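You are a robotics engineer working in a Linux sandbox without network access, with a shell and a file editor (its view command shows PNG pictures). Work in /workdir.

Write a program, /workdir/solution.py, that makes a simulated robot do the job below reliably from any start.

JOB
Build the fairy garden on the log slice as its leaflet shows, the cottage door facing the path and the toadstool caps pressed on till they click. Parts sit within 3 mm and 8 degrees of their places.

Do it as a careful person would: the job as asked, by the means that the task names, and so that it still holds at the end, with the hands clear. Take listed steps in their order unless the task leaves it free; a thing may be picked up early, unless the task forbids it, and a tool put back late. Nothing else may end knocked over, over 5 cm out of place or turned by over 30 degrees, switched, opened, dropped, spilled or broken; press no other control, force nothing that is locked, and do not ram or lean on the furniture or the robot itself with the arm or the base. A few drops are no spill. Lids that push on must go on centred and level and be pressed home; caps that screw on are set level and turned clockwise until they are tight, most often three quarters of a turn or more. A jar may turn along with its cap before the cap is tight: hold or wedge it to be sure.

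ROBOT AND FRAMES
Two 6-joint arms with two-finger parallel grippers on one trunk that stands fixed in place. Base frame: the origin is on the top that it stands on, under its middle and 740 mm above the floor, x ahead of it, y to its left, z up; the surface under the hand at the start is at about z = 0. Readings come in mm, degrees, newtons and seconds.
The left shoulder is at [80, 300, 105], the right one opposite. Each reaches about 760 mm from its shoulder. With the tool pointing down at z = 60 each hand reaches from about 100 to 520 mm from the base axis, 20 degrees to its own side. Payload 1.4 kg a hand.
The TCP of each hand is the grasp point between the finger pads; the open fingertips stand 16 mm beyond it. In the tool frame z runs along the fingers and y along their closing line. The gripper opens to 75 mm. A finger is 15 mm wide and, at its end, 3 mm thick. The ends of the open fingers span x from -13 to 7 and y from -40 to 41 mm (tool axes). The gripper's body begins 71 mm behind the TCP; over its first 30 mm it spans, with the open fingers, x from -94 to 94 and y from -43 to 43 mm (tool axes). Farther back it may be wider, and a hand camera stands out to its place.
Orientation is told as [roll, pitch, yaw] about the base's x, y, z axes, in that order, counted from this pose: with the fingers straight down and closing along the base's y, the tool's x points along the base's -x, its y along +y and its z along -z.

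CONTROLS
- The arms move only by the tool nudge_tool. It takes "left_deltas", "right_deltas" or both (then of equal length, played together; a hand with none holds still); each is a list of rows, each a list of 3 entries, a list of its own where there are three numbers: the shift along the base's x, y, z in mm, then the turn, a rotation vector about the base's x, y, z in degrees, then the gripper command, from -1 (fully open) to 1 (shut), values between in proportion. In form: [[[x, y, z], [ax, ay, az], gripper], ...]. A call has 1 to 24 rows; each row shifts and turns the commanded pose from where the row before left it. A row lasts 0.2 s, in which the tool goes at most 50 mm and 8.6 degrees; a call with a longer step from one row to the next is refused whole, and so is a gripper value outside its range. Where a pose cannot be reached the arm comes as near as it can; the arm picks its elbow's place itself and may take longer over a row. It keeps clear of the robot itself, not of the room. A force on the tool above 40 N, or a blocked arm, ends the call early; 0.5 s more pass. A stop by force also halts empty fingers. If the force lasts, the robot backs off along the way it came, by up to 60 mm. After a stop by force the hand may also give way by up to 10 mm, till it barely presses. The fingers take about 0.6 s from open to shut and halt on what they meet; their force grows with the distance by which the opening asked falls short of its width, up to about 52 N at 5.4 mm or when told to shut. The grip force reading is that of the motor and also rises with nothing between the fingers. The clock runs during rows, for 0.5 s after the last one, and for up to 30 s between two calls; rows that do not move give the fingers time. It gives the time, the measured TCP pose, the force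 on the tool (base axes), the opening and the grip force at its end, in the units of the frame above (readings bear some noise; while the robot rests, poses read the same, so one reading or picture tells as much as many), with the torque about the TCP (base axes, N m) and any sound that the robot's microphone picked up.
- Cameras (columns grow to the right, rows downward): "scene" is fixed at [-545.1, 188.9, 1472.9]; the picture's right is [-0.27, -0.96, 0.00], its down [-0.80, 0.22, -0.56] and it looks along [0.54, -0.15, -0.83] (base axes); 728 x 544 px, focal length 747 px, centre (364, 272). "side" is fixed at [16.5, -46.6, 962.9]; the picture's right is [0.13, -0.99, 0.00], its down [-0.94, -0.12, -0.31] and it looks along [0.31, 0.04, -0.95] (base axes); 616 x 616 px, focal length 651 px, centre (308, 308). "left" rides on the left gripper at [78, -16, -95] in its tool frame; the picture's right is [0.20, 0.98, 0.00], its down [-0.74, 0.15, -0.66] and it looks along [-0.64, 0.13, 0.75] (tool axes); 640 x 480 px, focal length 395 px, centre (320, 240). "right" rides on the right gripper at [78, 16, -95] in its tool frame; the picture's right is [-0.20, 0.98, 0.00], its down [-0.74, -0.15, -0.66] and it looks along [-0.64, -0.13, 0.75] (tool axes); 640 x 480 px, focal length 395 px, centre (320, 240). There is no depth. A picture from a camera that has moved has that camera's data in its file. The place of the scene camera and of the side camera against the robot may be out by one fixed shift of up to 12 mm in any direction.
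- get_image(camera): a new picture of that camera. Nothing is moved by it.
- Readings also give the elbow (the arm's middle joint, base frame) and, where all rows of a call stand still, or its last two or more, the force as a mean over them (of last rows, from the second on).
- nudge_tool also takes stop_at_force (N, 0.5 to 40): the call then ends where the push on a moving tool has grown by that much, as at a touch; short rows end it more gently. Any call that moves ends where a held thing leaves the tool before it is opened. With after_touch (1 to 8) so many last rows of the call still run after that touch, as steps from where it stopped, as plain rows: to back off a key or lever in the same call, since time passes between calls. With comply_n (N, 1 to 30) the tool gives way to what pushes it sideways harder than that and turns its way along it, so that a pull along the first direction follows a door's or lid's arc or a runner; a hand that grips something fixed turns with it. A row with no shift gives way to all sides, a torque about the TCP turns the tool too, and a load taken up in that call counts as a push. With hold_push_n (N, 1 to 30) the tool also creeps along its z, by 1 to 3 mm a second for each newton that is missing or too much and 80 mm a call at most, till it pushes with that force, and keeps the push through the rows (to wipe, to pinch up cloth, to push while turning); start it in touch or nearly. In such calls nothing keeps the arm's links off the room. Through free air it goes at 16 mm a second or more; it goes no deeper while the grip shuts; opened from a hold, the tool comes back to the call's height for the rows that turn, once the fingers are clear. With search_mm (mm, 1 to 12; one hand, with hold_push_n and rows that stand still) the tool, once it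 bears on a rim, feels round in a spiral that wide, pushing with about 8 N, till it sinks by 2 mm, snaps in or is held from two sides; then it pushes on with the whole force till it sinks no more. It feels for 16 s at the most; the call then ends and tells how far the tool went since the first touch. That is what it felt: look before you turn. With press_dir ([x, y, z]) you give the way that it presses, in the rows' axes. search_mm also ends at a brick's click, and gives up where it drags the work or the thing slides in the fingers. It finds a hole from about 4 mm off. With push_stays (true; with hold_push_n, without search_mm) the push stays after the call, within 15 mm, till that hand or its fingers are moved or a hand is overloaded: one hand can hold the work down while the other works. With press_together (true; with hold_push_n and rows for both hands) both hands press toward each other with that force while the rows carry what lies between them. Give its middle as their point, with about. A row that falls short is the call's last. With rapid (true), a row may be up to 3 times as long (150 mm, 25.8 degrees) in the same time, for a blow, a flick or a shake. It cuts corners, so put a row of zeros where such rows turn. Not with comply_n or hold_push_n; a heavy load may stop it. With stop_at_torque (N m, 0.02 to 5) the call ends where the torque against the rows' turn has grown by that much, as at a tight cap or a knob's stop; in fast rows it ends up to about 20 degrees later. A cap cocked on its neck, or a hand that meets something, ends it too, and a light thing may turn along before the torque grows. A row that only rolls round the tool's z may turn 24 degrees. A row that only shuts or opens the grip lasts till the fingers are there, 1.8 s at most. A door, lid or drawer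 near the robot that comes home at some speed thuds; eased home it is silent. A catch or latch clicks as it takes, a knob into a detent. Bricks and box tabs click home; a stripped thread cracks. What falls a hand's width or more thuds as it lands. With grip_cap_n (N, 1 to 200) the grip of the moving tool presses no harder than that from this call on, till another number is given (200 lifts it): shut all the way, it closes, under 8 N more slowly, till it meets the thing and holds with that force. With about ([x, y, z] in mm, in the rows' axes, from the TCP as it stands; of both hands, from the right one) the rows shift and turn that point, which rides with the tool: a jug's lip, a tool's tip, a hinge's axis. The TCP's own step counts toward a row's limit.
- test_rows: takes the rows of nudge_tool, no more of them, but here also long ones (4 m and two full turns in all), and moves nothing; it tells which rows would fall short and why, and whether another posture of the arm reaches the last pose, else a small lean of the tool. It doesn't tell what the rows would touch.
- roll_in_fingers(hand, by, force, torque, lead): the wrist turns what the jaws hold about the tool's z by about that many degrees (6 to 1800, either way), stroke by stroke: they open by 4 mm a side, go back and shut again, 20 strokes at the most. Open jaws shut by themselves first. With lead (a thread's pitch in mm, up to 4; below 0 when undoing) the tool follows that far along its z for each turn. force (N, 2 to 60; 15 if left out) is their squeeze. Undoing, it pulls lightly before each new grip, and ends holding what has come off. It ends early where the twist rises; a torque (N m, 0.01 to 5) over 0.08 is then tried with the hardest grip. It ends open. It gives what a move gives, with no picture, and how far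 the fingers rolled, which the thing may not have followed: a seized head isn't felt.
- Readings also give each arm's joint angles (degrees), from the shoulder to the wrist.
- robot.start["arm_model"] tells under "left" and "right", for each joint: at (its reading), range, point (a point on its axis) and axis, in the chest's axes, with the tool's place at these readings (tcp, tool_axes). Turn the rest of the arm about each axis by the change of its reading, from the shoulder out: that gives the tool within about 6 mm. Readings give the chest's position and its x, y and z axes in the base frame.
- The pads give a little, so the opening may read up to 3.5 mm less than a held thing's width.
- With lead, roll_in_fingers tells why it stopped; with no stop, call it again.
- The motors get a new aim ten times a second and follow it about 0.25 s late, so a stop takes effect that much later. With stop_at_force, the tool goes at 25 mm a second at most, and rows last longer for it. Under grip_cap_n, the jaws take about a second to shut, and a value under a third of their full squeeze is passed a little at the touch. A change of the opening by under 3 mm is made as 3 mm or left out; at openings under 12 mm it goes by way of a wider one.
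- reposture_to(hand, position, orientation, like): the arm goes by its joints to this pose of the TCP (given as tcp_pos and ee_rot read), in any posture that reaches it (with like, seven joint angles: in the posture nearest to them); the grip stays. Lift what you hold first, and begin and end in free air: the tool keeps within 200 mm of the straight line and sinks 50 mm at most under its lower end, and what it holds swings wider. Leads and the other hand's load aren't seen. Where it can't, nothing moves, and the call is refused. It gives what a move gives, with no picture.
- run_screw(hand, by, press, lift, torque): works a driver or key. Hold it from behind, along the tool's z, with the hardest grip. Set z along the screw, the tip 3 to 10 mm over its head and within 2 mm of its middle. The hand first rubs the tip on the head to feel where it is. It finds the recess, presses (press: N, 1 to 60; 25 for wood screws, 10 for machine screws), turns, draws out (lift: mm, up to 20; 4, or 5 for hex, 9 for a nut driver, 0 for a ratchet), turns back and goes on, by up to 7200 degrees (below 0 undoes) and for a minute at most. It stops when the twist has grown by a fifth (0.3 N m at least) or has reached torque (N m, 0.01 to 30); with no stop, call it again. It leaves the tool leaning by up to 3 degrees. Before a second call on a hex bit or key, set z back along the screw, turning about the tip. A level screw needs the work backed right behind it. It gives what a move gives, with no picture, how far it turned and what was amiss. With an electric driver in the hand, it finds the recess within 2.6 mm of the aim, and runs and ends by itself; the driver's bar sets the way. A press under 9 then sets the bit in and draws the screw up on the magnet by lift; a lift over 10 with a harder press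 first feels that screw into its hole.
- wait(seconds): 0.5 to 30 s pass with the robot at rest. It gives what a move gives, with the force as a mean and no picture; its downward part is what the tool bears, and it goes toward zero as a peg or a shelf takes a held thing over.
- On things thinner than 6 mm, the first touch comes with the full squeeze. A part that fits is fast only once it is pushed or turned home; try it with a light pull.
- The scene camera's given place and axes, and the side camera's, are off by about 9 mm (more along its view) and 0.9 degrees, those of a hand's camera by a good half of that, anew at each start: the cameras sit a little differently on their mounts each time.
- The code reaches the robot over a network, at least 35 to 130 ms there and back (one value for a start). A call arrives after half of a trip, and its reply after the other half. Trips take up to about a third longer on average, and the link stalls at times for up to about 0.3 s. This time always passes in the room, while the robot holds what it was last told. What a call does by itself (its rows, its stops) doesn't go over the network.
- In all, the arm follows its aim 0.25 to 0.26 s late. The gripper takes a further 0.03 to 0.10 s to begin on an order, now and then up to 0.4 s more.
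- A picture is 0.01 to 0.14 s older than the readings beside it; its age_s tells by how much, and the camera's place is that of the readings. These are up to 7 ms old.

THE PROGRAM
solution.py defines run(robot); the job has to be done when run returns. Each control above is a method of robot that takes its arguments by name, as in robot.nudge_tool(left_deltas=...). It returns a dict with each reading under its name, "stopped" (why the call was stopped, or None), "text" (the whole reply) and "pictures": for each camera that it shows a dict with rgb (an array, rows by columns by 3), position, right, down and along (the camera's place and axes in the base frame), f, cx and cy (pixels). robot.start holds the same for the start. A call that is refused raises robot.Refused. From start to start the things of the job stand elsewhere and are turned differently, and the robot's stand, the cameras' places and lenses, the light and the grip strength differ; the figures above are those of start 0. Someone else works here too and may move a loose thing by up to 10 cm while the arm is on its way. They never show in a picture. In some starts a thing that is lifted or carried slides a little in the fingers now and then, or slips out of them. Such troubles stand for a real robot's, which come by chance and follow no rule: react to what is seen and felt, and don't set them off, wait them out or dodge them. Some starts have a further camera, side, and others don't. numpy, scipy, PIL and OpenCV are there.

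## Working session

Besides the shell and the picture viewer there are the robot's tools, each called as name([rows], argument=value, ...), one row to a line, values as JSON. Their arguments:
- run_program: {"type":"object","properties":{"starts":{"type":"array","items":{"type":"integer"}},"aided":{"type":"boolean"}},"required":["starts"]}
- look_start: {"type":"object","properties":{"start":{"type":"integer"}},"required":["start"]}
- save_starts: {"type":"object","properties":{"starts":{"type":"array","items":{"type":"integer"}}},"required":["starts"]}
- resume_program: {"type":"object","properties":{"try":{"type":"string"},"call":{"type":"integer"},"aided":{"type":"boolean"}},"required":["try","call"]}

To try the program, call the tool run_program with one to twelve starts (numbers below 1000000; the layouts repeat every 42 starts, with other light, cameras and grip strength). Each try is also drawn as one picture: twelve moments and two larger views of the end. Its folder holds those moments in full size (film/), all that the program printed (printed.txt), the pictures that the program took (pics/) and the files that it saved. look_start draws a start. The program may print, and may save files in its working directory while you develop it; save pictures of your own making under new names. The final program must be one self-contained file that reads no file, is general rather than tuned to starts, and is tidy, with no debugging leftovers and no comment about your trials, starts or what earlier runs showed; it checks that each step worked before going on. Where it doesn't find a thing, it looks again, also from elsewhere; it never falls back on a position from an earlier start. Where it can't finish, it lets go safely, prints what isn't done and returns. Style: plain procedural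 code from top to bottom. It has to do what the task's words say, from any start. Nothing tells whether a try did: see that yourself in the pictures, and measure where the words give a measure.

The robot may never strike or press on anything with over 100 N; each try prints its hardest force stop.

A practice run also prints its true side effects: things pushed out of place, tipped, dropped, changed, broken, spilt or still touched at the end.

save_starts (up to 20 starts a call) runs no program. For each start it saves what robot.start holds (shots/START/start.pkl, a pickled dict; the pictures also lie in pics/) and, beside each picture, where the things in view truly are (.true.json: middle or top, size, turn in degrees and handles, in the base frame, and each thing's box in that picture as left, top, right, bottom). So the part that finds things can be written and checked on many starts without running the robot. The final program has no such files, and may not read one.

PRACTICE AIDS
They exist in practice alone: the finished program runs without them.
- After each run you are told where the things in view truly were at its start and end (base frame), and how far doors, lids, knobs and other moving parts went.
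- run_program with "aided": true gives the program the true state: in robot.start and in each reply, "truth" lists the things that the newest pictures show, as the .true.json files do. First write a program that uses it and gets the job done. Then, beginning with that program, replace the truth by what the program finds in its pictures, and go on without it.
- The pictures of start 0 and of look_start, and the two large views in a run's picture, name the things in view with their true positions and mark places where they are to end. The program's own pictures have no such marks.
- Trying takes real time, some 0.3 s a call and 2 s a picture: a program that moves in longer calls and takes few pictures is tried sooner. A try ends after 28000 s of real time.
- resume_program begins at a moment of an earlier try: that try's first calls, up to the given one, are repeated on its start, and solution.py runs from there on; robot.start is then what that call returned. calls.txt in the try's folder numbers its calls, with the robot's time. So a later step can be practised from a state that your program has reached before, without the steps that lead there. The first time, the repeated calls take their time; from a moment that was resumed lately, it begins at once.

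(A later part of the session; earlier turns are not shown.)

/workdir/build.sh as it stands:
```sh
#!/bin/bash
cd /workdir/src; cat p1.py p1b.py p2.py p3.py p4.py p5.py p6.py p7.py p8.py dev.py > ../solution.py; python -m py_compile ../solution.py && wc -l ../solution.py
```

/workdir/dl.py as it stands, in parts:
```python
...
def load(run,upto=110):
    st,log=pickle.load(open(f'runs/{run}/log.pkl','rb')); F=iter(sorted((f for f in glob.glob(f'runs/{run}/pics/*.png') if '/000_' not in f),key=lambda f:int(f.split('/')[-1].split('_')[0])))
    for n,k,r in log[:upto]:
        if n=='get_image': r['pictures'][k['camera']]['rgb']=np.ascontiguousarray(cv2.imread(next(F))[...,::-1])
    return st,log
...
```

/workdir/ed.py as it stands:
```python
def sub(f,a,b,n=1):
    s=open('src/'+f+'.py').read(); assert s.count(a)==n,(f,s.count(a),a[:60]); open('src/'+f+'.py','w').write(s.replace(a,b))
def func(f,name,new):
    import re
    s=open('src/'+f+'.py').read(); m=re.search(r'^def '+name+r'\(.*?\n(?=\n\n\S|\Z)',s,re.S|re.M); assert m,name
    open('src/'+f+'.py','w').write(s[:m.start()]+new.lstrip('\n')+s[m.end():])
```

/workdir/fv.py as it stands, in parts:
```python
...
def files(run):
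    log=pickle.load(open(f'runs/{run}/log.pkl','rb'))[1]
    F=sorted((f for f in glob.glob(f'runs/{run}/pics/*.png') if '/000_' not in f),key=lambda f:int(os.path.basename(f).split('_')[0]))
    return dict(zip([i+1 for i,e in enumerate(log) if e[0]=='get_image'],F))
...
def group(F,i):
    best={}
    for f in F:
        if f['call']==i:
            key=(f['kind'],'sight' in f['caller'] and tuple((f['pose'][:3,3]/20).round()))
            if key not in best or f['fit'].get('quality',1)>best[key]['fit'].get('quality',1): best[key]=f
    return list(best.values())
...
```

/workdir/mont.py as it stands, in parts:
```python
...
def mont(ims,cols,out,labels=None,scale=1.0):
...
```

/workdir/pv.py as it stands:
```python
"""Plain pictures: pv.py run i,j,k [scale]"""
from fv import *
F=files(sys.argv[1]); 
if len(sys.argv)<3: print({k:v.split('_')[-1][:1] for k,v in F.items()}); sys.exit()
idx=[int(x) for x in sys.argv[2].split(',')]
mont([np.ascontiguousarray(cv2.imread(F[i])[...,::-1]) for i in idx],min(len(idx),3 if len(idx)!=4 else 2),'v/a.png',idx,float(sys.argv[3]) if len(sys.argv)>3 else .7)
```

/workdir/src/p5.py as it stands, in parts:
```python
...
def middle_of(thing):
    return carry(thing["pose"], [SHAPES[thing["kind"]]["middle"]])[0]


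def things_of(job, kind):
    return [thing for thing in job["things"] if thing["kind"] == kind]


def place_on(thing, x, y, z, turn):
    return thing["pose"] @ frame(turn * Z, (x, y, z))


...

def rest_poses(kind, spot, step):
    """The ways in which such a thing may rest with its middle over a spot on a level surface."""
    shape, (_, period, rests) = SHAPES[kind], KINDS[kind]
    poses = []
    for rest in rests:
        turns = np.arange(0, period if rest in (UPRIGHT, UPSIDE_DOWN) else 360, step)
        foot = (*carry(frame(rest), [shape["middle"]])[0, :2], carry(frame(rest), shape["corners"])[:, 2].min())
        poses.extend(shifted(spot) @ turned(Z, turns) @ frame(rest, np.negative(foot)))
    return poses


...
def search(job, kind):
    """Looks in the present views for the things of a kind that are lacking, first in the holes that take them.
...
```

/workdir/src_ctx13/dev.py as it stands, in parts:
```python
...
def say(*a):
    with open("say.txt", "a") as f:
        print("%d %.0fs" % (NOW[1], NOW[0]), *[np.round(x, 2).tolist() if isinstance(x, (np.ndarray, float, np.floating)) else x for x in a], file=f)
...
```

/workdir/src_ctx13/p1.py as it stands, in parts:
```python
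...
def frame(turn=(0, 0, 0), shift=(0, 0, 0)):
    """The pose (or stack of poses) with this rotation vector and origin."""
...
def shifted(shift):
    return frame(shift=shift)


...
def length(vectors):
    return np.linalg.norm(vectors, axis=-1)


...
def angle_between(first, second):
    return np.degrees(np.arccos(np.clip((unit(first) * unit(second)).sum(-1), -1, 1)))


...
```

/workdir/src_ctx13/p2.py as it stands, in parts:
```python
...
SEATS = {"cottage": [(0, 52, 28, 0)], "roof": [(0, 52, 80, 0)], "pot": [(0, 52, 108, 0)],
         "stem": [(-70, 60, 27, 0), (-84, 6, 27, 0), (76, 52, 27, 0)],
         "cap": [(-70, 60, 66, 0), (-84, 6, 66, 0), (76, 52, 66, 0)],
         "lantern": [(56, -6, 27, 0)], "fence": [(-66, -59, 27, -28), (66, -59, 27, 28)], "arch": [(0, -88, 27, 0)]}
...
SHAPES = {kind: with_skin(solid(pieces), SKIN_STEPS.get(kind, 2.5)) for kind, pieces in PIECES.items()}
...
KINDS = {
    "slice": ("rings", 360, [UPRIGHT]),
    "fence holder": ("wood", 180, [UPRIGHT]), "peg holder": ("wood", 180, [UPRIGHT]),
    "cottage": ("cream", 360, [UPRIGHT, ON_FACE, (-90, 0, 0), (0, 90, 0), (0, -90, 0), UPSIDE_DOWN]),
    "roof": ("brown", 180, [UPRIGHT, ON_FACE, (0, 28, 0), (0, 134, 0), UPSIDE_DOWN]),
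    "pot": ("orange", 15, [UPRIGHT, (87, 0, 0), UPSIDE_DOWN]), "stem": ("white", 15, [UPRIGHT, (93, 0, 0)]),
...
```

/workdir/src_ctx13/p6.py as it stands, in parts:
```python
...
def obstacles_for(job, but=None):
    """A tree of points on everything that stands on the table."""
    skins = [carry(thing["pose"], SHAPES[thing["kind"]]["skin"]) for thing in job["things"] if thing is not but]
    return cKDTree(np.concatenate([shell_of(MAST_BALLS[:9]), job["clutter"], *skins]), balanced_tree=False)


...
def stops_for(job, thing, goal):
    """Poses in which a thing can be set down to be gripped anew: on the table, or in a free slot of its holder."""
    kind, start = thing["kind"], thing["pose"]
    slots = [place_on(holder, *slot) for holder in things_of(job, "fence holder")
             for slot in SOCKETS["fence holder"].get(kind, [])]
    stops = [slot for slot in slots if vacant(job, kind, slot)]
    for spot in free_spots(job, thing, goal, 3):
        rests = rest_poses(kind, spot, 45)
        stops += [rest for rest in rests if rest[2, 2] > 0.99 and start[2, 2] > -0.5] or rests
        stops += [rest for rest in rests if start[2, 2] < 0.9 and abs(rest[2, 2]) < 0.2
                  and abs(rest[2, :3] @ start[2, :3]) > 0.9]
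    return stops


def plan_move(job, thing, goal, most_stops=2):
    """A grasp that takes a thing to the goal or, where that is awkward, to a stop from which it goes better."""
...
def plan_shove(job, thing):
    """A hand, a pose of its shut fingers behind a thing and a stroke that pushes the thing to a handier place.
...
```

```bash
cd /workdir && grep -n "slipped" runs/033_start210039/say.txt | head -2; awk '/slipped/{f=1} f{print; n++} n>32{exit}' runs/033_start210039/say.txt | grep -v "stock" | cut -c1-220; grep -B14 -m1 slipped runs/033_start210039/say.txt | cut -c1-160;  python3 pv.py 033_start210039 | tr ',' '\n' | awk -F: '$1+0>140 && $1+0<230' | tr '\n' ' '; grep -n '"roof"' src/p2.py | cut -c1-220
```

```text
114:171 265s SETBACK the roof slipped out of the fingers
171 265s SETBACK the roof slipped out of the fingers
174 267s travel left [[52.0, 32.0, 73.0, 70.0, 57.0, 91.0]]
180 275s travel left [[83.0, 20.0, 71.0, 78.0, 104.0, -46.0], [90.0, 35.0, 65.0, 77.0, 113.0, -111.0]]
186 289s travel left [[-20.0, -35.0, 95.0, 80.0, 90.0, 0.0]]
190 301s travel right [[19.0, -20.0, 121.0, 78.0, 72.0, 67.0]]
194 307s roof [(0.0, 191.0, 36.0)]
194 307s roof [(0.83, 108.0, -133.0)]
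194 307s choose [0.59, 0.23, 0.15, 0.16, 0.09] [[115.0, 88.0, -49.0], [-23.0, -178.0, 0.0], [35.0, 130.0, -15.0], [-143.0, -110.0, 0.0], [88.0, -24.0, -24.0]]
194 307s confirm roof [103.05, -145.73, 19.74] 0.6 [0.6, 0.65, 0.71]
194 307s ====== roof (0, 52, 80, 0)
194 307s shove left [-18.46, 175.65, -24.69, 115.86, -205.97, 21.08] [-16.63, 78.25, 0.0]
196 338s travel right [[-20.0, -35.0, 95.0, 80.0, 90.0, 0.0]]
198 342s travel left [[76.0, 39.0, 67.0, 58.0, 89.0, 89.0]]
202 351s observe roof 0.6 0.63 0.97 518 [-1.57, 0.68, 0.08, 0.41, -0.21, 2.69]
206 354s observe roof 0.65 0.75 0.86 396 [-1.84, 0.66, 0.17, 0.18, -0.17, 2.39]
215 363s travel left [[65.0, 18.0, 85.0, 74.0, 70.0, 67.0]]
219 366s travel left [[-20.0, -35.0, 95.0, 80.0, 90.0, 0.0]]
222 373s travel right [[41.0, -19.0, 124.0, 72.0, 62.0, 69.0]]
226 378s travel right [[48.0, -50.0, 137.0, 67.0, 67.0, 108.0]]
230 383s roof [(-0.04, 191.0, 35.0)]
230 383s roof [(0.83, 86.0, -75.0)]
230 383s choose [0.61, 0.23, 0.18, 0.12, 0.11] [[100.0, 100.0, -43.0], [-127.0, -127.0, 0.0], [-180.0, -0.0, -0.0], [159.0, 21.0, -68.0], [-18.0, 133.0, 7.0]]
230 383s confirm roof [86.4, -89.91, 19.74] 0.66 [0.67, 0.7, 0.7]
230 383s ====== roof (0, 52, 80, 0)
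230 383s shove left [-0.0, -179.56, 12.56, 86.4, -135.68, 21.54] [0.0, 40.0, 0.0]
144 230s ====== roof (0, 52, 80, 0)
144 230s plan [148.42, -214.62, 19.2] left 2.11 54.6 21.0 [0.0, 0.0, 0.0] True
146 232s travel right [[-20.0, -35.0, 95.0, 80.0, 90.0, 0.0]]
149 239s travel left [[79.0, 55.0, 36.0, 72.0, 101.0, 32.0]]
153 249s observe roof 0.56 0.59 0.78 306 [-0.07, 0.29, 0.25, -3.06, 0.09, 5.16]
157 252s observe roof 0.45 0.5 0.93 380 [2.33, 0.69, 1.01, 1.59, -3.16, -0.71]
159 254s miss 3.76
161 256s miss 2.7
163 257s miss 2.09
164 258s gripped roof 54.6 53.6 [0.16, -0.01, 0.07, -0.44, -0.8, -1.88]
169 262s follow [0.34, 0.59, 0.6, 0.64, 0.71]
169 262s load roof 0.71 389 [-0.01, -1.62, -0.24, 2.03, 0.42, -1.82] 53.6
169 262s ====== roof (0, 52, 80, 0)
170 262s travel left [[59.0, -1.0, 100.0, 65.0, 78.0, -35.0]]
171 265s SETBACK the roof slipped out of the fingers
 144: 'r'  153: 'l'  157: 'l'  169: 'l'  178: 'l'  185: 'l'  194: 'r'  202: 'l'  206: 'l'  218: 'l'  225: 'r' 111:SEATS = {"cottage": [(0, 52, 28, 0)], "roof": [(0, 52, 80, 0)], "pot": [(0, 52, 108, 0)],
129:    "roof": [block("wood", (-18.5, 18.5), (-15.7, 15.7), (0, 8)), hole((0, 0), 4.2, 38.4),
148:SKIN_STEPS = {"slice": 5, "fence holder": 5, "peg holder": 5, "cottage": 3.5, "roof": 3.5}
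157:    "roof": ("brown", 180, [UPRIGHT, ON_FACE, (0, 28, 0), (0, 134, 0), UPSIDE_DOWN]),
163:COUNTS = {"slice": 1, "fence holder": 1, "peg holder": 1, "cottage": 1, "roof": 1, "fence": 2, "arch": 1, "stem": 3,
```

```bash
cd /workdir && awk '$1>=230' runs/033_start210039/say.txt | grep "confirm roof\|shove\|SETBACK\| plan " | head -24 | cut -c1-170; sed -n 129,133p src/p2.py; python3 - <<'EOF'
import glob,cv2,numpy as np
from mont import mont
d='runs/033_start210039/'
F=sorted(glob.glob(d+'film/*.png')); P=sorted(glob.glob(d+'pics/*_left.png')+glob.glob(d+'pics/*_right.png'))
from fv import files
G=files('033_start210039'); k=[i for i in G if 190<i<330]; print(k)
mont([np.ascontiguousarray(cv2.resize(cv2.imread(f),(640,480))[...,::-1]) for f in (G[194],G[206],F[-1])],3,'v/a.png',[194,206,'end'],.8)
EOF
```

```text
230 383s confirm roof [86.4, -89.91, 19.74] 0.66 [0.67, 0.7, 0.7]
230 383s shove left [-0.0, -179.56, 12.56, 86.4, -135.68, 21.54] [0.0, 40.0, 0.0]
268 466s confirm roof [85.75, -55.73, 19.74] 0.61 [0.59, 0.6, 0.72]
268 466s shove left [-9.38, 178.9, -12.51, 90.53, -101.25, 21.54] [-4.18, 39.78, 0.0]
304 542s confirm roof [82.89, -26.08, 19.74] 0.65 [0.68, 0.71, 0.67]
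304 542s shove left [0.0, -178.25, -25.05, 82.89, 5.51, 25.83] [0.0, -40.0, -1.25]
341 625s confirm roof [81.57, -61.86, 19.74] 0.58 [0.56, 0.63, 0.63]
341 625s shove left [-0.0, -179.56, 12.56, 81.57, -107.63, 21.54] [0.0, 40.0, 0.0]
380 710s confirm roof [80.8, -33.02, 19.74] 0.57 [0.6, 0.59, 0.59]
380 710s shove left [37.23, -175.15, -6.12, 67.42, -2.98, 31.16] [16.27, -36.54, -2.5]
416 796s confirm roof [97.65, -65.92, 19.74] 0.62 [0.67, 0.69, 0.61]
416 796s shove left [-28.04, 177.06, -6.18, 111.52, -108.61, 21.66] [-12.36, 38.04, 0.0]
453 878s confirm roof [88.93, -38.52, 19.74] 0.64 [0.61, 0.73, 0.67]
453 878s shove left [18.58, 176.81, 18.58, 95.31, -8.52, 30.85] [-8.32, -39.13, -2.5]
488 952s confirm roof [80.19, -77.97, 19.74] 0.65 [0.59, 0.71, 0.73]
488 952s shove left [-9.38, -178.9, 12.51, 75.41, -123.5, 21.54] [4.18, 39.78, 0.0]
525 1034s confirm roof [84.99, -46.66, 19.74] 0.58 [0.58, 0.66, 0.6]
525 1034s shove left [-0.0, -179.56, 12.56, 84.99, -92.43, 21.54] [0.0, 40.0, 0.0]
561 1110s confirm roof [84.41, -15.41, 19.74] 0.6 [0.59, 0.73, 0.56]
561 1110s SETBACK the roof can neither be gripped nor pushed where it is
581 1174s confirm roof [84.74, -16.07, 19.74] 0.66 [0.64, 0.71, 0.74]
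581 1174s SETBACK the roof can neither be gripped nor pushed where it is
600 1236s confirm roof [84.6, -16.08, 19.74] 0.68 [0.66, 0.83, 0.66]
600 1236s SETBACK the roof can neither be gripped nor pushed where it is
    "roof": [block("wood", (-18.5, 18.5), (-15.7, 15.7), (0, 8)), hole((0, 0), 4.2, 38.4),
             prism("brown", [(side * x, z) for side in (1, -1) for x, z in ((33.4, 8), (33.4, 12.7), (9, 38.3))],
                   (-27.3, 27.3))],
    "pot": [lathe("orange", (2.7, 0), (3.7, 1), (3.7, 10)), lathe("orange", (7.4, 10), (7, 30.2)),
            lathe("orange", (8.5, 30.2), (8.5, 34)), lathe("black", (5.35, 33), (5.35, 34.1))],
[194, 202, 206, 218, 225, 230, 238, 242, 254, 260, 268, 278, 282, 294, 300, 304, 313, 317, 329]
```

View /workdir/v/a.png

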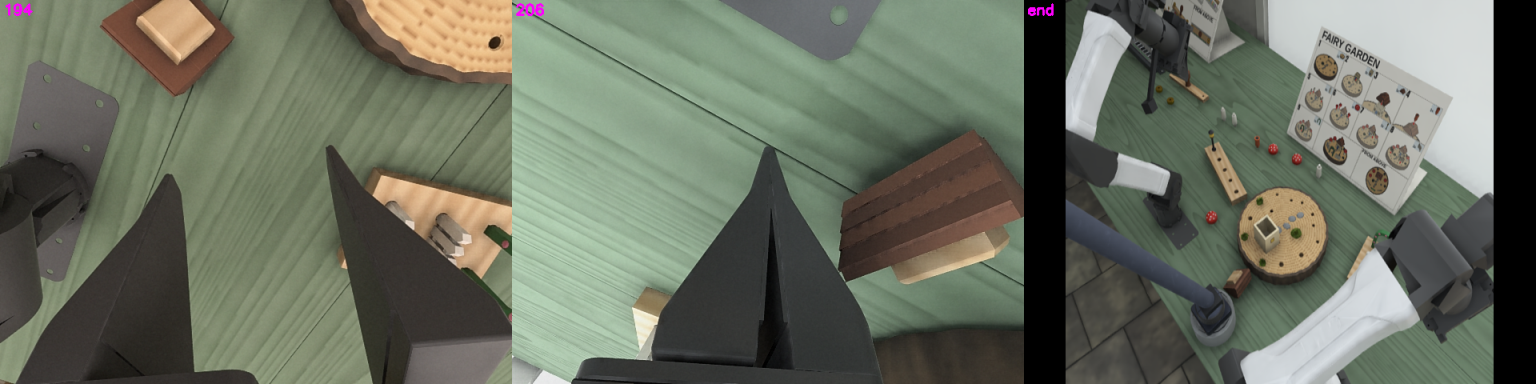

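```bash
cd /workdir && python3 - <<'EOF'
import glob,re
n=0
for d in sorted(glob.glob('runs/0*_start*')):
    if int(d[5:8])<14: continue
    try: L=open(d+'/say.txt').read().split('\n')
    except: continue
    n+=1
    for i,l in enumerate(L):
        m=re.search(r'the (\w+) slipped out',l)
        if m:
            k=m.group(1); nxt=next((x for x in L[i:] if f'confirm {k}' in x and float(re.search(r'\] (-?[\d.]+)',x).group(1))>.3),'')
            end=open(d+'/printed.txt').read().strip().split('\n')[-1][:20]
            print(d[5:],l.split()[0],k,re.search(r'\[.*?\]',nxt).group(0) if nxt else None,end)
print(n)
EOF
sed -n 125,162p src/p2.py | cut -c1-200; grep -n "def hand_balls" -B22 -A14 src/p4.py
```

```text
017_start1 227 pot [455.17, 156.41, 7.8] Not done: cap, lante
017_start1 1202 cap [596.93, -268.74, 9.5] Not done: cap, lante
018_start16 513 roof [311.73, -455.25, 19.2] The garden is built.
019_start25 139 roof [300.58, -361.26, 25.64] The garden is built.
019_start36 138 roof [183.06, -519.48, 19.2] The garden is built.
019_start37 538 lantern [256.72, 226.27, 49.25] Not done: arch
019_start37 695 arch [387.52, -435.85, 25.0] Not done: arch
021_start38 135 roof [232.48, -285.92, 19.2] The garden is built.
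026_start420012 241 stem [325.35, 86.36, 23.5] The garden is built.
026_start840002 532 cap [427.78, -334.47, 75.5] Not done: stem, cap,
026_start840013 98 cottage [385.82, -581.92, 22.15] The garden is built.
027_start840003 348 stem [340.88, -184.58, 23.5] The garden is built.
027_start840019 324 stem [154.04, 146.41, 8.0] The garden is built.
029_start840039 348 stem [250.92, -39.64, 61.5] The garden is built.
030_start210001 471 cap [412.4, 418.2, 9.5] The garden is built.
031_start210019 591 lantern [318.76, 41.18, 7.5] The garden is built.
031_start210021 443 cap [383.33, 426.92, 9.5] The garden is built.
032_start210029 632 fence [354.25, -387.37, 32.25] The garden is built.
033_start210039 171 roof [103.05, -145.73, 19.74] Not done: roof, pot,
171
    "cottage": [block("cream", (-25, 25), (-22, 22), (0, 60)), block("shade", (-20, 20), (-16.5, 16.5), (59, 60.1)),
                prism("blue", [(-8.3, 11), (8.3, 11)] + half_round(8.3, 34, 7), (-22.3, -21))]
    + [block("yellow", xs, ys, (32.3, 46.2)) for side in (1, -1)
       for xs, ys in (((11.2 * side, 21.6 * side), (-22.3, -21)), ((24 * side, 25.3 * side), (-5.2, 5.2)))],
    "roof": [block("wood", (-18.5, 18.5), (-15.7, 15.7), (0, 8)), hole((0, 0), 4.2, 38.4),
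             prism("brown", [(side * x, z) for side in (1, -1) for x, z in ((33.4, 8), (33.4, 12.7), (9, 38.3))],
                   (-27.3, 27.3))],
    "pot": [lathe("orange", (2.7, 0), (3.7, 1), (3.7, 10)), lathe("orange", (7.4, 10), (7, 30.2)),
            lathe("orange", (8.5, 30.2), (8.5, 34)), lathe("black", (5.35, 33), (5.35, 34.1))],
    "stem": [lathe("white", (3.5, 0), (4.85, 1.3), (4.85, 11)), lathe("white", (8.5, 11), (7.2, 39)),
             lathe("white", (4, 39), (4, 45.7), (2.7, 47))],
    "cap": [lathe("red", (16.1, 0), (16.1, 8.1), (14.7, 11.5), (12.3, 14.5), (8.5, 17), (4, 18.4), (1, 19), sides=32)],
    "lantern": [lathe("black", (2.8, 0), (3.8, 1), (3.8, 11)), lathe("black", (7, 11), (2.8, 20.6)),
                lathe("black", (2.8, 20.6), (2.8, 57.6), sides=16), lathe("black", (6.9, 57.6), (6.9, 60.4)),
                lathe("yellow", (6.9, 60.4), (6.8, 71.5)), lathe("black", (7.9, 71.5), (7.9, 73.4), (1.8, 79.5))],
    "fence": pegs("white") + [block("white", (-22, 22), (-1.8, 1.8), (z - 2.5, z + 2.5)) for z in (18, 32)]
    + [prism("white", [(x - 4, 11.5), (x + 4, 11.5), (x + 4, 42.4), (x, 46.5), (x - 4, 42.4)], (-3.4, 3.4))
       for x in range(-22, 23, 11)],
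    "arch": pegs("green") + [block("green", (18 * side, 26 * side), (-5, 5), (11, 55)) for side in (1, -1)]
    + [prism("green", first + second, (-5, 5)) for first, second in zip(ARCH_RIMS, ARCH_RIMS[1:])],
    "fence holder": [block("wood", (-45, 45), (-62, 62), (0, 20))],
    "peg holder": [block("wood", (-105, 105), (-25, 25), (0, 20))],
}
SKIN_STEPS = {"slice": 5, "fence holder": 5, "peg holder": 5, "cottage": 3.5, "roof": 3.5}
SHAPES = {kind: with_skin(solid(pieces), SKIN_STEPS.get(kind, 2.5)) for kind, pieces in PIECES.items()}

# For each kind: its main colour, the turn about its own axis that leaves it the same, and the ways it can rest.
UPRIGHT, ON_FACE, UPSIDE_DOWN = (0, 0, 0), (90, 0, 0), (180, 0, 0)
KINDS = {
    "slice": ("rings", 360, [UPRIGHT]),
    "fence holder": ("wood", 180, [UPRIGHT]), "peg holder": ("wood", 180, [UPRIGHT]),
    "cottage": ("cream", 360, [UPRIGHT, ON_FACE, (-90, 0, 0), (0, 90, 0), (0, -90, 0), UPSIDE_DOWN]),
    "roof": ("brown", 180, [UPRIGHT, ON_FACE, (0, 28, 0), (0, 134, 0), UPSIDE_DOWN]),
    "pot": ("orange", 15, [UPRIGHT, (87, 0, 0), UPSIDE_DOWN]), "stem": ("white", 15, [UPRIGHT, (93, 0, 0)]),
    "cap": ("red", 15, [UPRIGHT, UPSIDE_DOWN]), "lantern": ("yellow", 15, [(89, 0, 0)]),
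    "fence": ("white", 180, [ON_FACE]), "arch": ("green", 180, [ON_FACE]),
}
# How many there are of each kind, in the order in which they are looked for.
1-
2-
3-# ---------------------------------------------------------------- the robot's bulk, as balls (x, y, z, radius)
4-
5-FINGER_BALLS = np.concatenate([
6-    np.linspace((6.5 - front, front, z, front), (x + back, back, z, back), count) for z, x, front, back, count in (
7-        (14.3, -6, 1.7, 1.6, 4), (10.5, -10, 2, 1.8, 4), (6, -14, 2.4, 2, 5), (1, -19, 2.8, 2.2, 5),
8-        (-5, -24, 3.3, 2.5, 5), (-12, -31, 4, 3, 5), (-21, -40, 6, 4, 5), (-32, -52, 9, 5, 5),
9-        (-45, -67, 12, 7, 5), (-59, -94, 14, 9, 6))])
10-HAND_BALLS = np.concatenate([np.c_[grid((-80, -55, -32, -8), (-30, 0, 30), [-78]), np.full(12, 16)],
11-                             np.linspace((-44, 0, -105, 32), (-44, 0, -185, 32), 4)])
12-CAMERA_BALLS = np.array([(0, 0, -115, 10), (22, 4, -113, 10), (44, 8, -110, 10), (64, 12, -107, 10),
13-                         (87, 18, -105, 22)])
14-LINK_BALLS = [np.linspace((0, 0, -85, 36), (10, 0, 0, 50), 3), np.linspace((0, 0, 45, 38), (0, 0, 264, 42), 6),
15-              np.linspace((-60, 0, 30, 38), (-60, 0, 245, 40), 6),
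16-              np.array([(0, 0, 40, 36), (-45, 0, 74.5, 34), (-70, 0, 74.5, 38)])]
17-MAST_BALLS = np.concatenate([np.c_[grid((-17, 17), (-17, 17), (10, 32)), np.full(8, 25)], [(0, 0, 70, 38)],
18-                             np.linspace((0, 0, 100, 28), (-120, 0, 400, 28), 9)])
19-
20-
21:def hand_balls(hand, opening):
22-    """The balls of the fingers and then of the rest of the hand, in the tool's frame."""
23-    finger = FINGER_BALLS + (0, opening / 2, 0, 0)
24-    return np.concatenate([finger, finger * (1, -1, 1, 1), CAMERA_BALLS * (1, -SIDE[hand], 1, 1), HAND_BALLS])
25-
26-
27-def arm_balls(hand, joints, errors, in_hand):
28-    """Centres and radii of the balls in the hand and then of the links from the wrist down, in the base frame."""
29-    links = true_links(hand, joints, errors)
30-    groups = [(links[..., 5, :, :] @ WRIST_TO_TCP, in_hand)]
31-    groups += [(links[..., index, :, :], LINK_BALLS[index]) for index in (3, 2, 1, 0)]
32-    return (np.concatenate([carry(pose, balls[:, :3]) for pose, balls in groups], -2),
33-            np.concatenate([balls[:, 3] for _, balls in groups]))
```

```bash
cd /workdir && cat > e12.py <<'EOF'
from ed import *
sub('p5','''def rest_poses(kind, spot, step):
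    """The ways in which such a thing may rest with its middle over a spot on a level surface."""
    shape, (_, period, rests) = SHAPES[kind], KINDS[kind]
    poses = []
    for rest in rests:
''','''def rest_poses(kind, spot, step, rests=()):
    """The ways in which such a thing may rest with its middle over a spot on a level surface, or the given ways."""
    shape, (_, period, usual_rests) = SHAPES[kind], KINDS[kind]
    poses = []
    for rest in rests or usual_rests:
''')
sub('p6','''    """Poses in which a thing can be set down to be gripped anew: on the table, or in a free slot of its holder."""''',
'''    """Poses in which a thing can be set down to be gripped anew: on the table, or in a free slot of its holder.

    An overturned roof is too far round for one grip, so it may be set on its eave, from where it rocks upright."""''')
sub('p6','''                  and abs(rest[2, :3] @ start[2, :3]) > 0.9]
''','''                  and abs(rest[2, :3] @ start[2, :3]) > 0.9]
        if kind == "roof" and start[2, 2] < -0.5:
            stops += rest_poses(kind, spot, 45, [(0, 55, 0)])
''')
EOF
python3 e12.py; cat > t53.py <<'EOF'
"""Plans for overturned parts: t53.py src kind rest n seed"""
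import os,sys,time,pickle
os.environ['OPENBLAS_NUM_THREADS']='1'
for f in('p1','p1b','p2','p3','p4','p5','p6','p7','p8'): exec(compile(open(f'{sys.argv[1]}/{f}.py').read(),f,'exec'))
cv2.setNumThreads(1); say=lambda *a:0
kind,rest=sys.argv[2],eval(sys.argv[3]); rng=np.random.default_rng(int(sys.argv[5]))
for s in rng.permutation(42)[:int(sys.argv[4])]:
    job=pickle.load(open(f'v/lay{s}.pkl','rb')); job["pressed seats"]=set(); t0=time.process_time(); out=[]
    sl=things_of(job,'slice')[0]
    for k,seats in SEATS.items():
        if k==kind: break
        for t,seat in zip(things_of(job,k),seats): t['pose']=place_on(sl,*seat)
    thing=things_of(job,kind)[0]; goal=place_on(sl,*SEATS[kind][0]); C=job['bare cells']
    C=C[(length(C-middle_of(thing))<130)&(obstacles_for(job,thing).query(C+15*Z)[0]>SHAPES[kind]['radius'])]
    spot=C[rng.integers(len(C))]; R=[p for p in rest_poses(kind,spot,10) if abs(p[2,:3]-frame(rest)[2,:3]).max()<.01]; thing['pose']=R[rng.integers(len(R))]
    for n in range(7):
        g=plan_move(job,thing,goal)
        if 'hand' not in g:
            try: h,tool,stroke=plan_shove(job,thing); thing['pose']=shifted(.8*stroke*(1,1,0))@thing['pose']; out.append('SHOVE')
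            except Setback: out.append('STUCK'); break
            continue
        tilt=angle_between(g['goal'][:3,2],Z); out.append('%s%.1f'%('GOAL:' if g['goal'] is goal else '%d:'%tilt,g['cost'])); thing['pose']=g['goal']
        if g['goal'] is goal: break
        if 20<tilt<60:
            y=thing['pose'][:3,1]; thing['pose']=frame(np.degrees(np.arctan2(-y[0],y[1]))*Z,middle_of(thing)*(1,1,0))
    print(s,spot,'%.0fs'%(time.process_time()-t0),' '.join(out),flush=True)
EOF
(timeout 500 python3 t53.py src roof '(0,134,0)' 12 0 > a.log 2>&1 &); timeout 500 python3 t53.py src roof '(180,0,0)' 6 1 > b.log 2>&1; sleep 20; cat a.log; echo; cat b.log
```

```text
32 [ 180. -420.    0.] 9s 55:3.2 GOAL:1.1
18 [ 290. -460.    0.] 10s 55:8.9 GOAL:0.8
4 [  90. -100.    0.] 13s 55:8.2 GOAL:1.1
26 [ 230. -330.    0.] 7s 55:3.4 GOAL:0.5
28 [ 210. -280.    0.] 7s 55:3.1 GOAL:0.5
27 [ 130. -540.    0.] 7s 55:3.6 GOAL:0.8

19 [ 220. -400.    0.] 12s 89:5.3 GOAL:7.3
16 [ 180. -380.    0.] 11s 89:11.0 GOAL:8.2
28 [ 260. -460.    0.] 10s 89:5.2 GOAL:5.6
9 [ 170. -220.    0.] 14s 89:9.3 GOAL:7.8
23 [ 230. -440.    0.] 7s 89:8.3 GOAL:7.3
25 [ 280. -540.    0.] 9s 89:4.8 GOAL:8.2
```

```bash
cd /workdir && sleep 45; cat a.log; ./build.sh
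```

```text
32 [ 180. -420.    0.] 9s 55:3.2 GOAL:1.1
18 [ 290. -460.    0.] 10s 55:8.9 GOAL:0.8
4 [  90. -100.    0.] 13s 55:8.2 GOAL:1.1
26 [ 230. -330.    0.] 7s 55:3.4 GOAL:0.5
28 [ 210. -280.    0.] 7s 55:3.1 GOAL:0.5
27 [ 130. -540.    0.] 7s 55:3.6 GOAL:0.8
2030 ../solution.py
```

resume_program(try="033_start210039", call=186)

```text
start 210039: the program ran to its end; ended at 1207 s after 750 calls; force stops 0; side effects: none; picture: runs/034_start210039/film.png
truly, at the start (base frame, mm): log slice middle [256.0, 36.0, 23.0], turned 86.0 degrees; fairy cottage middle [72.0, -152.0, 30.0], turned 121.0 degrees; cottage roof middle [161.0, -211.0, 19.0], turned -46.0 degrees; chimney pot middle [399.0, 308.0, 17.0], turned 93.0 degrees; toy lantern middle [278.0, 380.0, 49.0], turned -103.0 degrees; toadstool stem middle [386.0, 473.0, 24.0], turned 120.0 degrees; toadstool stem middle [399.0, 428.0, 24.0], turned 157.0 degrees; toadstool stem middle [462.0, 94.0, 24.0], turned -65.0 degrees; picket fence middle [325.0, -196.0, 31.0], turned -77.0 degrees; picket fence middle [367.0, -186.0, 31.0], turned -77.0 degrees; rose arch middle [410.0, -176.0, 50.0], turned -77.0 degrees; toadstool cap middle [427.0, 262.0, 10.0], turned -5.0 degrees; toadstool cap middle [456.0, 182.0, 10.0], turned 161.0 degrees; toadstool cap middle [144.0, 212.0, 10.0], turned -38.0 degrees; fence holder middle [367.0, -186.0, 10.0], turned -77.0 degrees; peg holder middle [258.0, 299.0, 10.0], turned -103.0 degrees
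truly, at the end (base frame, mm): log slice middle [256.0, 36.0, 23.0], turned 86.0 degrees; fairy cottage middle [203.0, 39.0, 58.0], turned 86.0 degrees; cottage roof middle [203.0, 40.0, 99.0], turned 85.0 degrees; chimney pot middle [203.0, 40.0, 125.0], turned -21.0 degrees; toy lantern middle [266.0, 91.0, 67.0], turned 146.0 degrees; toadstool stem middle [243.0, -48.0, 51.0], turned 10.0 degrees; toadstool stem middle [191.0, -30.0, 51.0], turned 10.0 degrees; toadstool stem middle [210.0, 115.0, 51.0], turned -94.0 degrees; picket fence middle [309.0, -35.0, 49.0], turned -123.0 degrees; picket fence middle [320.0, 97.0, 49.0], turned -66.0 degrees; rose arch middle [344.0, 29.0, 68.0], turned -94.0 degrees; toadstool cap middle [243.0, -48.0, 76.0], turned -39.0 degrees; toadstool cap middle [210.0, 115.0, 76.0], turned -13.0 degrees; toadstool cap middle [191.0, -30.0, 76.0], turned -105.0 degrees; peg holder middle [258.0, 298.0, 10.0], turned -103.0 degrees; fence holder middle [367.0, -186.0, 10.0], turned -77.0 degrees
Setback: the roof isn't where it was
The garden is built.
```

```bash
cd /workdir && cat a.log | tail -8; pgrep -af t53; grep " plan \|SETBACK\|confirm roof\|shove" runs/034_start210039/say.txt | head -8 | cut -c1-150; echo; awk '/====== roof/{f=1} /====== pot/{exit} f' runs/033_start630000/say.txt | grep "plan\|lowered\|pressed\|seated\|SETB\|gripped\|load roof" | cut -c1-130 | head -48
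```

```text
26 [ 230. -330.    0.] 7s 55:3.4 GOAL:0.5
28 [ 210. -280.    0.] 7s 55:3.1 GOAL:0.5
27 [ 130. -540.    0.] 7s 55:3.6 GOAL:0.8
22 [ 260. -670.    0.] 90s SHOVE SHOVE SHOVE 55:5.0 GOAL:0.7
2 [ 630. -530.    0.] 48s STUCK
3 [ 200. -640.    0.] 7s 55:3.0 GOAL:0.8
36 [ 160. -600.    0.] 242s SHOVE SHOVE SHOVE SHOVE SHOVE SHOVE SHOVE
38 [ 240. -310.    0.] 13s 55:3.4 GOAL:0.7
78 414s confirm roof [109.48, -141.0, 19.74] 0.69 [0.72, 0.65, 0.78, 0.72, 0.7]
78 414s shove left [-18.46, 175.65, -24.69, 123.0, -199.79, 21.08] [-16.63, 78.25, 0.0]
110 487s confirm roof [90.95, -84.8, 19.74] 0.58 [0.57, 0.6, 0.64]
110 487s plan [90.95, -84.8, 19.74] right 13.77 54.6 29.0 [0.0, 0.0, 0.0] False
145 544s plan [-25.18, -111.25, 33.78] right 1.59 54.6 -22.0 [0.0, 0.0, 0.0] True
159 564s SETBACK the roof isn't where it was
179 598s confirm roof [-12.98, -108.87, 19.2] 0.5 [0.59, 0.52, 0.45]
179 598s plan [-12.98, -108.87, 19.2] left 1.07 54.6 12.0 [0.0, 0.0, 0.0] True

130 194s plan [597.71, -355.91, 19.2] right 2.22 66.8 30.0 [0.0, 0.0, 0.0] True
146 209s gripped roof 66.8 64.8 [-0.06, 0.02, 0.11, -0.44, 0.64, -0.43]
150 212s load roof 0.47 511 [0.14, -0.18, -0.17, -0.66, 0.37, 0.1] 64.8
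156 219s load roof 0.48 511 [-0.0, 0.0, -0.0, -0.0, 0.0, -0.0] 64.8
160 222s load roof 0.53 512 [-0.86, 0.81, 0.06, 1.56, -0.35, -1.63] 64.8
164 225s load roof 0.49 512 [-0.0, 0.0, -0.0, -0.0, -0.0, -0.0] 64.8
168 228s load roof 0.5 512 [-0.0, 0.0, -0.0, -0.0, -0.0, -0.0] 64.8
170 230s lowered [4.62, 3.49, 8.5] [1.8, -0.2, 2.0]
172 232s pressed [5.31, 3.3, 8.59] [-1.6, -1.3, 0.2]
176 234s load roof 0.52 512 [-0.0, -0.0, 0.0, 0.0, -0.0, 0.0] 64.8
180 237s load roof 0.53 512 [-0.0, -0.0, 0.0, 0.0, -0.0, 0.0] 64.8
184 240s load roof 0.51 512 [-0.0, 0.0, 0.0, -0.0, -0.0, -0.0] 64.8
188 242s load roof 0.48 512 [-0.0, 0.0, -0.0, -0.0, -0.0, -0.0] 64.8
192 245s load roof 0.48 512 [-0.0, 0.0, -0.0, -0.0, -0.0, -0.0] 64.8
194 247s lowered [6.43, 4.92, 8.41] [1.1, 1.7, 3.7]
196 249s pressed [5.54, 5.89, 8.47] [0.2, 0.4, 0.2]
200 252s load roof 0.51 512 [-0.0, -0.0, -0.0, 0.0, -0.0, 0.0] 64.8
204 254s load roof 0.53 512 [-0.0, 0.0, 0.0, -0.0, -0.0, -0.0] 64.8
208 257s load roof 0.52 512 [-0.0, 0.0, -0.0, -0.0, -0.0, -0.0] 64.8
212 260s load roof 0.51 512 [-0.0, 0.0, 0.0, -0.0, -0.0, -0.0] 64.8
214 262s lowered [7.09, 5.08, 8.51] [0.3, 0.6, 4.4]
216 264s pressed [5.89, 5.4, 8.53] [-0.6, -0.5, 1.1]
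220 267s load roof 0.5 512 [-0.0, 0.0, 0.0, -0.0, -0.0, 0.0] 64.8
224 269s load roof 0.48 512 [-0.0, 0.0, -0.0, -0.0, -0.0, -0.0] 64.8
226 271s lowered [6.31, 4.52, 8.88] [0.1, 0.2, 1.3]
228 274s pressed [6.44, 4.55, 8.4] [-2.4, -0.2, 0.1]
232 276s load roof 0.52 512 [-0.0, -0.0, 0.0, 0.0, -0.0, 0.0] 64.8
236 279s load roof 0.51 512 [-0.0, 0.0, 0.0, -0.0, -0.0, -0.0] 64.8
240 281s load roof 0.5 512 [-0.0, 0.0, 0.0, -0.0, -0.0, -0.0] 64.8
242 283s lowered [6.02, 4.46, 8.66] [0.4, 0.3, 2.6]
244 286s pressed [8.03, 5.6, 8.46] [-0.9, -1.8, 1.2]
248 288s load roof 0.5 512 [-0.0, 0.0, 0.0, -0.0, -0.0, -0.0] 64.8
252 291s load roof 0.51 512 [-0.0, 0.0, 0.0, -0.0, -0.0, -0.0] 64.8
256 293s load roof 0.5 512 [-0.0, 0.0, -0.0, -0.0, -0.0, -0.0] 64.8
260 296s load roof 0.53 511 [0.12, 0.05, -0.28, -0.51, -0.06, 0.4] 64.8
264 299s load roof 0.51 511 [0.0, -0.0, -0.0, 0.0, -0.0, -0.0] 64.8
268 302s load roof 0.51 511 [-0.0, -0.0, 0.0, 0.0, -0.0, 0.0] 64.8
270 304s lowered [5.32, 3.76, 8.71] [0.2, 0.3, 1.8]
272 306s pressed [4.43, 3.72, 9.08] [0.3, -0.4, 0.0]
274 307s SETBACK the roof didn't go into its seat
304 360s load roof 0.5 511 [0.0, 0.0, -0.0, -0.0, -0.0, -0.0] 64.8
308 364s load roof 0.51 511 [-0.0, 0.0, -0.0, -0.0, -0.0, -0.0] 64.8
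312 366s load roof 0.53 511 [0.0, 0.0, -0.0, -0.0, -0.0, -0.0] 64.8
316 369s load roof 0.53 511 [0.0, -0.0, -0.0, 0.0, -0.0, 0.0] 64.8
318 371s lowered [6.54, 4.9, 8.9] [0.9, -0.1, 2.1]
320 373s pressed [6.92, 5.32, 9.05] [0.9, 0.6, 2.5]
324 376s load roof 0.51 511 [-0.0, -0.0, 0.0, 0.0, -0.0, 0.0] 64.8
328 378s load roof 0.51 511 [-0.0, -0.0, 0.0, 0.0, -0.0, 0.0] 64.8
```

```bash
cd /workdir && awk '$1>=150 && $1<=170' runs/033_start630000/say.txt | cut -c1-130; awk '/====== roof/{f=1} /====== pot/{exit} f' runs/033_start630000/say.txt | awk '$1>330' | grep "plan\|seated\|SETB\|gripped\|lowered" | cut -c1-130 | tail -9; python3 fv.py 033_start630000 142,150,160,168
```

```text
150 212s follow [0.29, 0.47, 0.47, 0.46, 0.5]
150 212s load roof 0.47 511 [0.14, -0.18, -0.17, -0.66, 0.37, 0.1] 64.8
150 212s ====== roof (0, 52, 80, 0)
152 212s travel right [[16.0, 14.0, 67.0, 47.0, 77.0, -1.0], [36.0, 11.0, 90.0, 45.0, 90.0, 5.0]]
156 219s follow [0.48, 0.49, 0.48, 0.49, 0.49]
156 219s load roof 0.48 511 [-0.0, 0.0, -0.0, -0.0, 0.0, -0.0] 64.8
156 219s observe cottage 0.33 0.48 0.56 355 [-0.26, 0.37, -0.01, 1.68, 4.23, 0.32]
156 219s line up [-1.37, -4.28, 33.18] 11.02
160 222s follow [0.41, 0.42, 0.52, 0.42, 0.53]
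160 222s load roof 0.53 512 [-0.86, 0.81, 0.06, 1.56, -0.35, -1.63] 64.8
160 222s observe cottage 0.26 0.49 0.58 321 [0.24, 0.05, -0.47, -1.99, 0.26, -0.65]
160 222s line up [0.77, 0.7, 3.72] 1.76
164 225s follow [0.49, 0.53, 0.53, 0.53, 0.51]
164 225s load roof 0.49 512 [-0.0, 0.0, -0.0, -0.0, -0.0, -0.0] 64.8
164 225s observe cottage 0.39 0.66 0.55 317 [-0.1, 0.12, -0.12, -0.98, 0.31, -0.13]
164 225s line up [0.43, 0.37, -2.01] 0.91
168 228s follow [0.5, 0.54, 0.54, 0.48, 0.51]
168 228s load roof 0.5 512 [-0.0, 0.0, -0.0, -0.0, -0.0, -0.0] 64.8
168 228s observe cottage 0.42 0.66 0.55 313 [0.05, 0.03, -0.13, -0.59, 0.19, 0.12]
168 228s line up [0.46, 0.23, -2.02] 0.8
170 230s lowered [4.62, 3.49, 8.5] [1.8, -0.2, 2.0]
370 410s lowered [5.4, 4.5, 9.75] [0.8, 0.1, 0.8]
386 422s lowered [8.61, 6.11, 8.71] [1.2, 0.5, 3.4]
403 435s lowered [7.03, 5.22, 8.98] [0.5, 1.2, 2.5]
407 439s SETBACK the roof didn't go into its seat
451 501s lowered [8.09, 6.01, 8.63] [1.2, 0.6, 1.8]
463 510s lowered [6.49, 6.11, 8.57] [1.2, 0.6, 1.0]
475 520s lowered [5.79, 4.56, 8.83] [-0.7, 0.4, 1.8]
491 532s lowered [-1.44, -0.97, 2.5] [0.1, -0.2, 3.4]
495 535s seated roof [-2.87, -1.75, 2.87] 2.96Traceback (most recent call last):
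  File "/workdir/fv.py", line 45, in <module>
    mont([overlay(group(F,i),crop,max(1,480//crop) if crop else 1) for i in idx],min(len(idx),2 if len(idx)==4 else 3),'v/a.png',idx,1 if crop or len(idx)<5 else .8)
          ~~~~~~~^^^^^^^^^^^^^^^^^^^^^^^^^^^^^^^^^^^^^^^^^^^^^^^^^
  File "/workdir/fv.py", line 26, in overlay
    v=viewof(fs[-1]); im=v['smooth'].copy(); im[v['bins']==HIDDEN]=im[v['bins']==HIDDEN]*0.85
             ~~^^^^
IndexError: list index out of range
```

View /workdir/v/a.png

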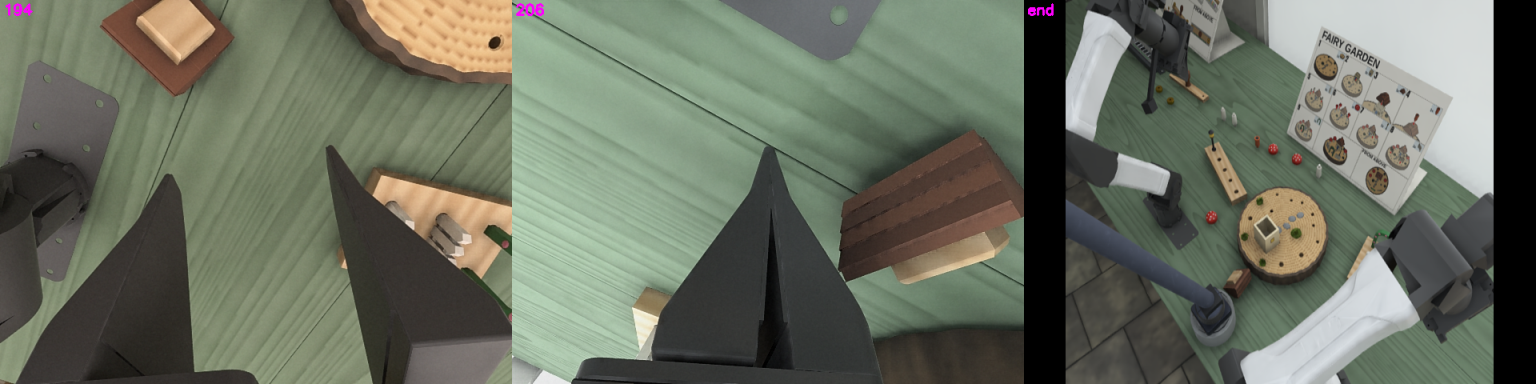

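```bash
cd /workdir && python3 fv.py 033_start630000 150,160,168,495; awk '$1>=478 && $1<=503' runs/033_start630000/say.txt | cut -c1-130
```

```text
481 524s follow [0.53, 0.53, 0.52, 0.49, 0.53]
481 524s load roof 0.53 512 [-0.0, -0.0, 0.0, 0.0, -0.0, -0.0] 64.8
481 524s observe cottage 0.38 0.65 0.56 322 [-0.1, 0.04, -0.03, 0.3, -0.16, -0.12]
481 524s line up [2.58, 0.77, 1.09] 2.75
485 527s follow [0.52, 0.52, 0.49, 0.49, 0.53]
485 527s load roof 0.52 512 [-0.0, 0.0, -0.0, -0.0, -0.0, -0.0] 64.8
485 527s observe cottage 0.42 0.67 0.55 315 [0.04, 0.08, 0.05, 0.28, -0.28, 0.25]
485 527s line up [1.79, 0.36, -1.38] 1.9
489 530s follow [0.51, 0.52, 0.49, 0.48, 0.52]
489 530s load roof 0.51 512 [-0.0, 0.0, 0.0, -0.0, -0.0, -0.0] 64.8
489 530s observe cottage 0.43 0.67 0.56 316 [0.03, 0.04, 0.04, 0.08, 0.04, 0.23]
489 530s line up [0.75, -0.33, -0.06] 0.85
491 532s lowered [-1.44, -0.97, 2.5] [0.1, -0.2, 3.4]
492 533s press 6.0 [1.3, 0.7, 7.3]
493 534s pressed [-2.32, -0.23, 2.85] [1.1, 0.4, 0.8]
495 535s follow [0.47, 0.56, 0.56, 0.56, 0.53]
495 535s load roof 0.56 457 [0.12, 0.07, -0.25, -0.44, 0.01, 0.26] 64.8
495 535s observe cottage 0.29 0.65 0.52 221 [-0.04, -0.06, -0.24, 0.1, 0.74, 0.02]
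495 535s seated roof [-2.87, -1.75, 2.87] 2.96
500 540s observe roof 0.48 0.54 0.97 488 [-0.57, 0.39, -0.67, -1.31, -0.35, 2.38]
500 540s ====== pot (0, 52, 108, 0)
500 540s plan [222.89, 113.73, 17.05] left 1.23 16.5 30.0 [0.0, 0.0, 0.0] True
502 544s travel right [[-20.0, -35.0, 95.0, 80.0, 90.0, 0.0]]
```

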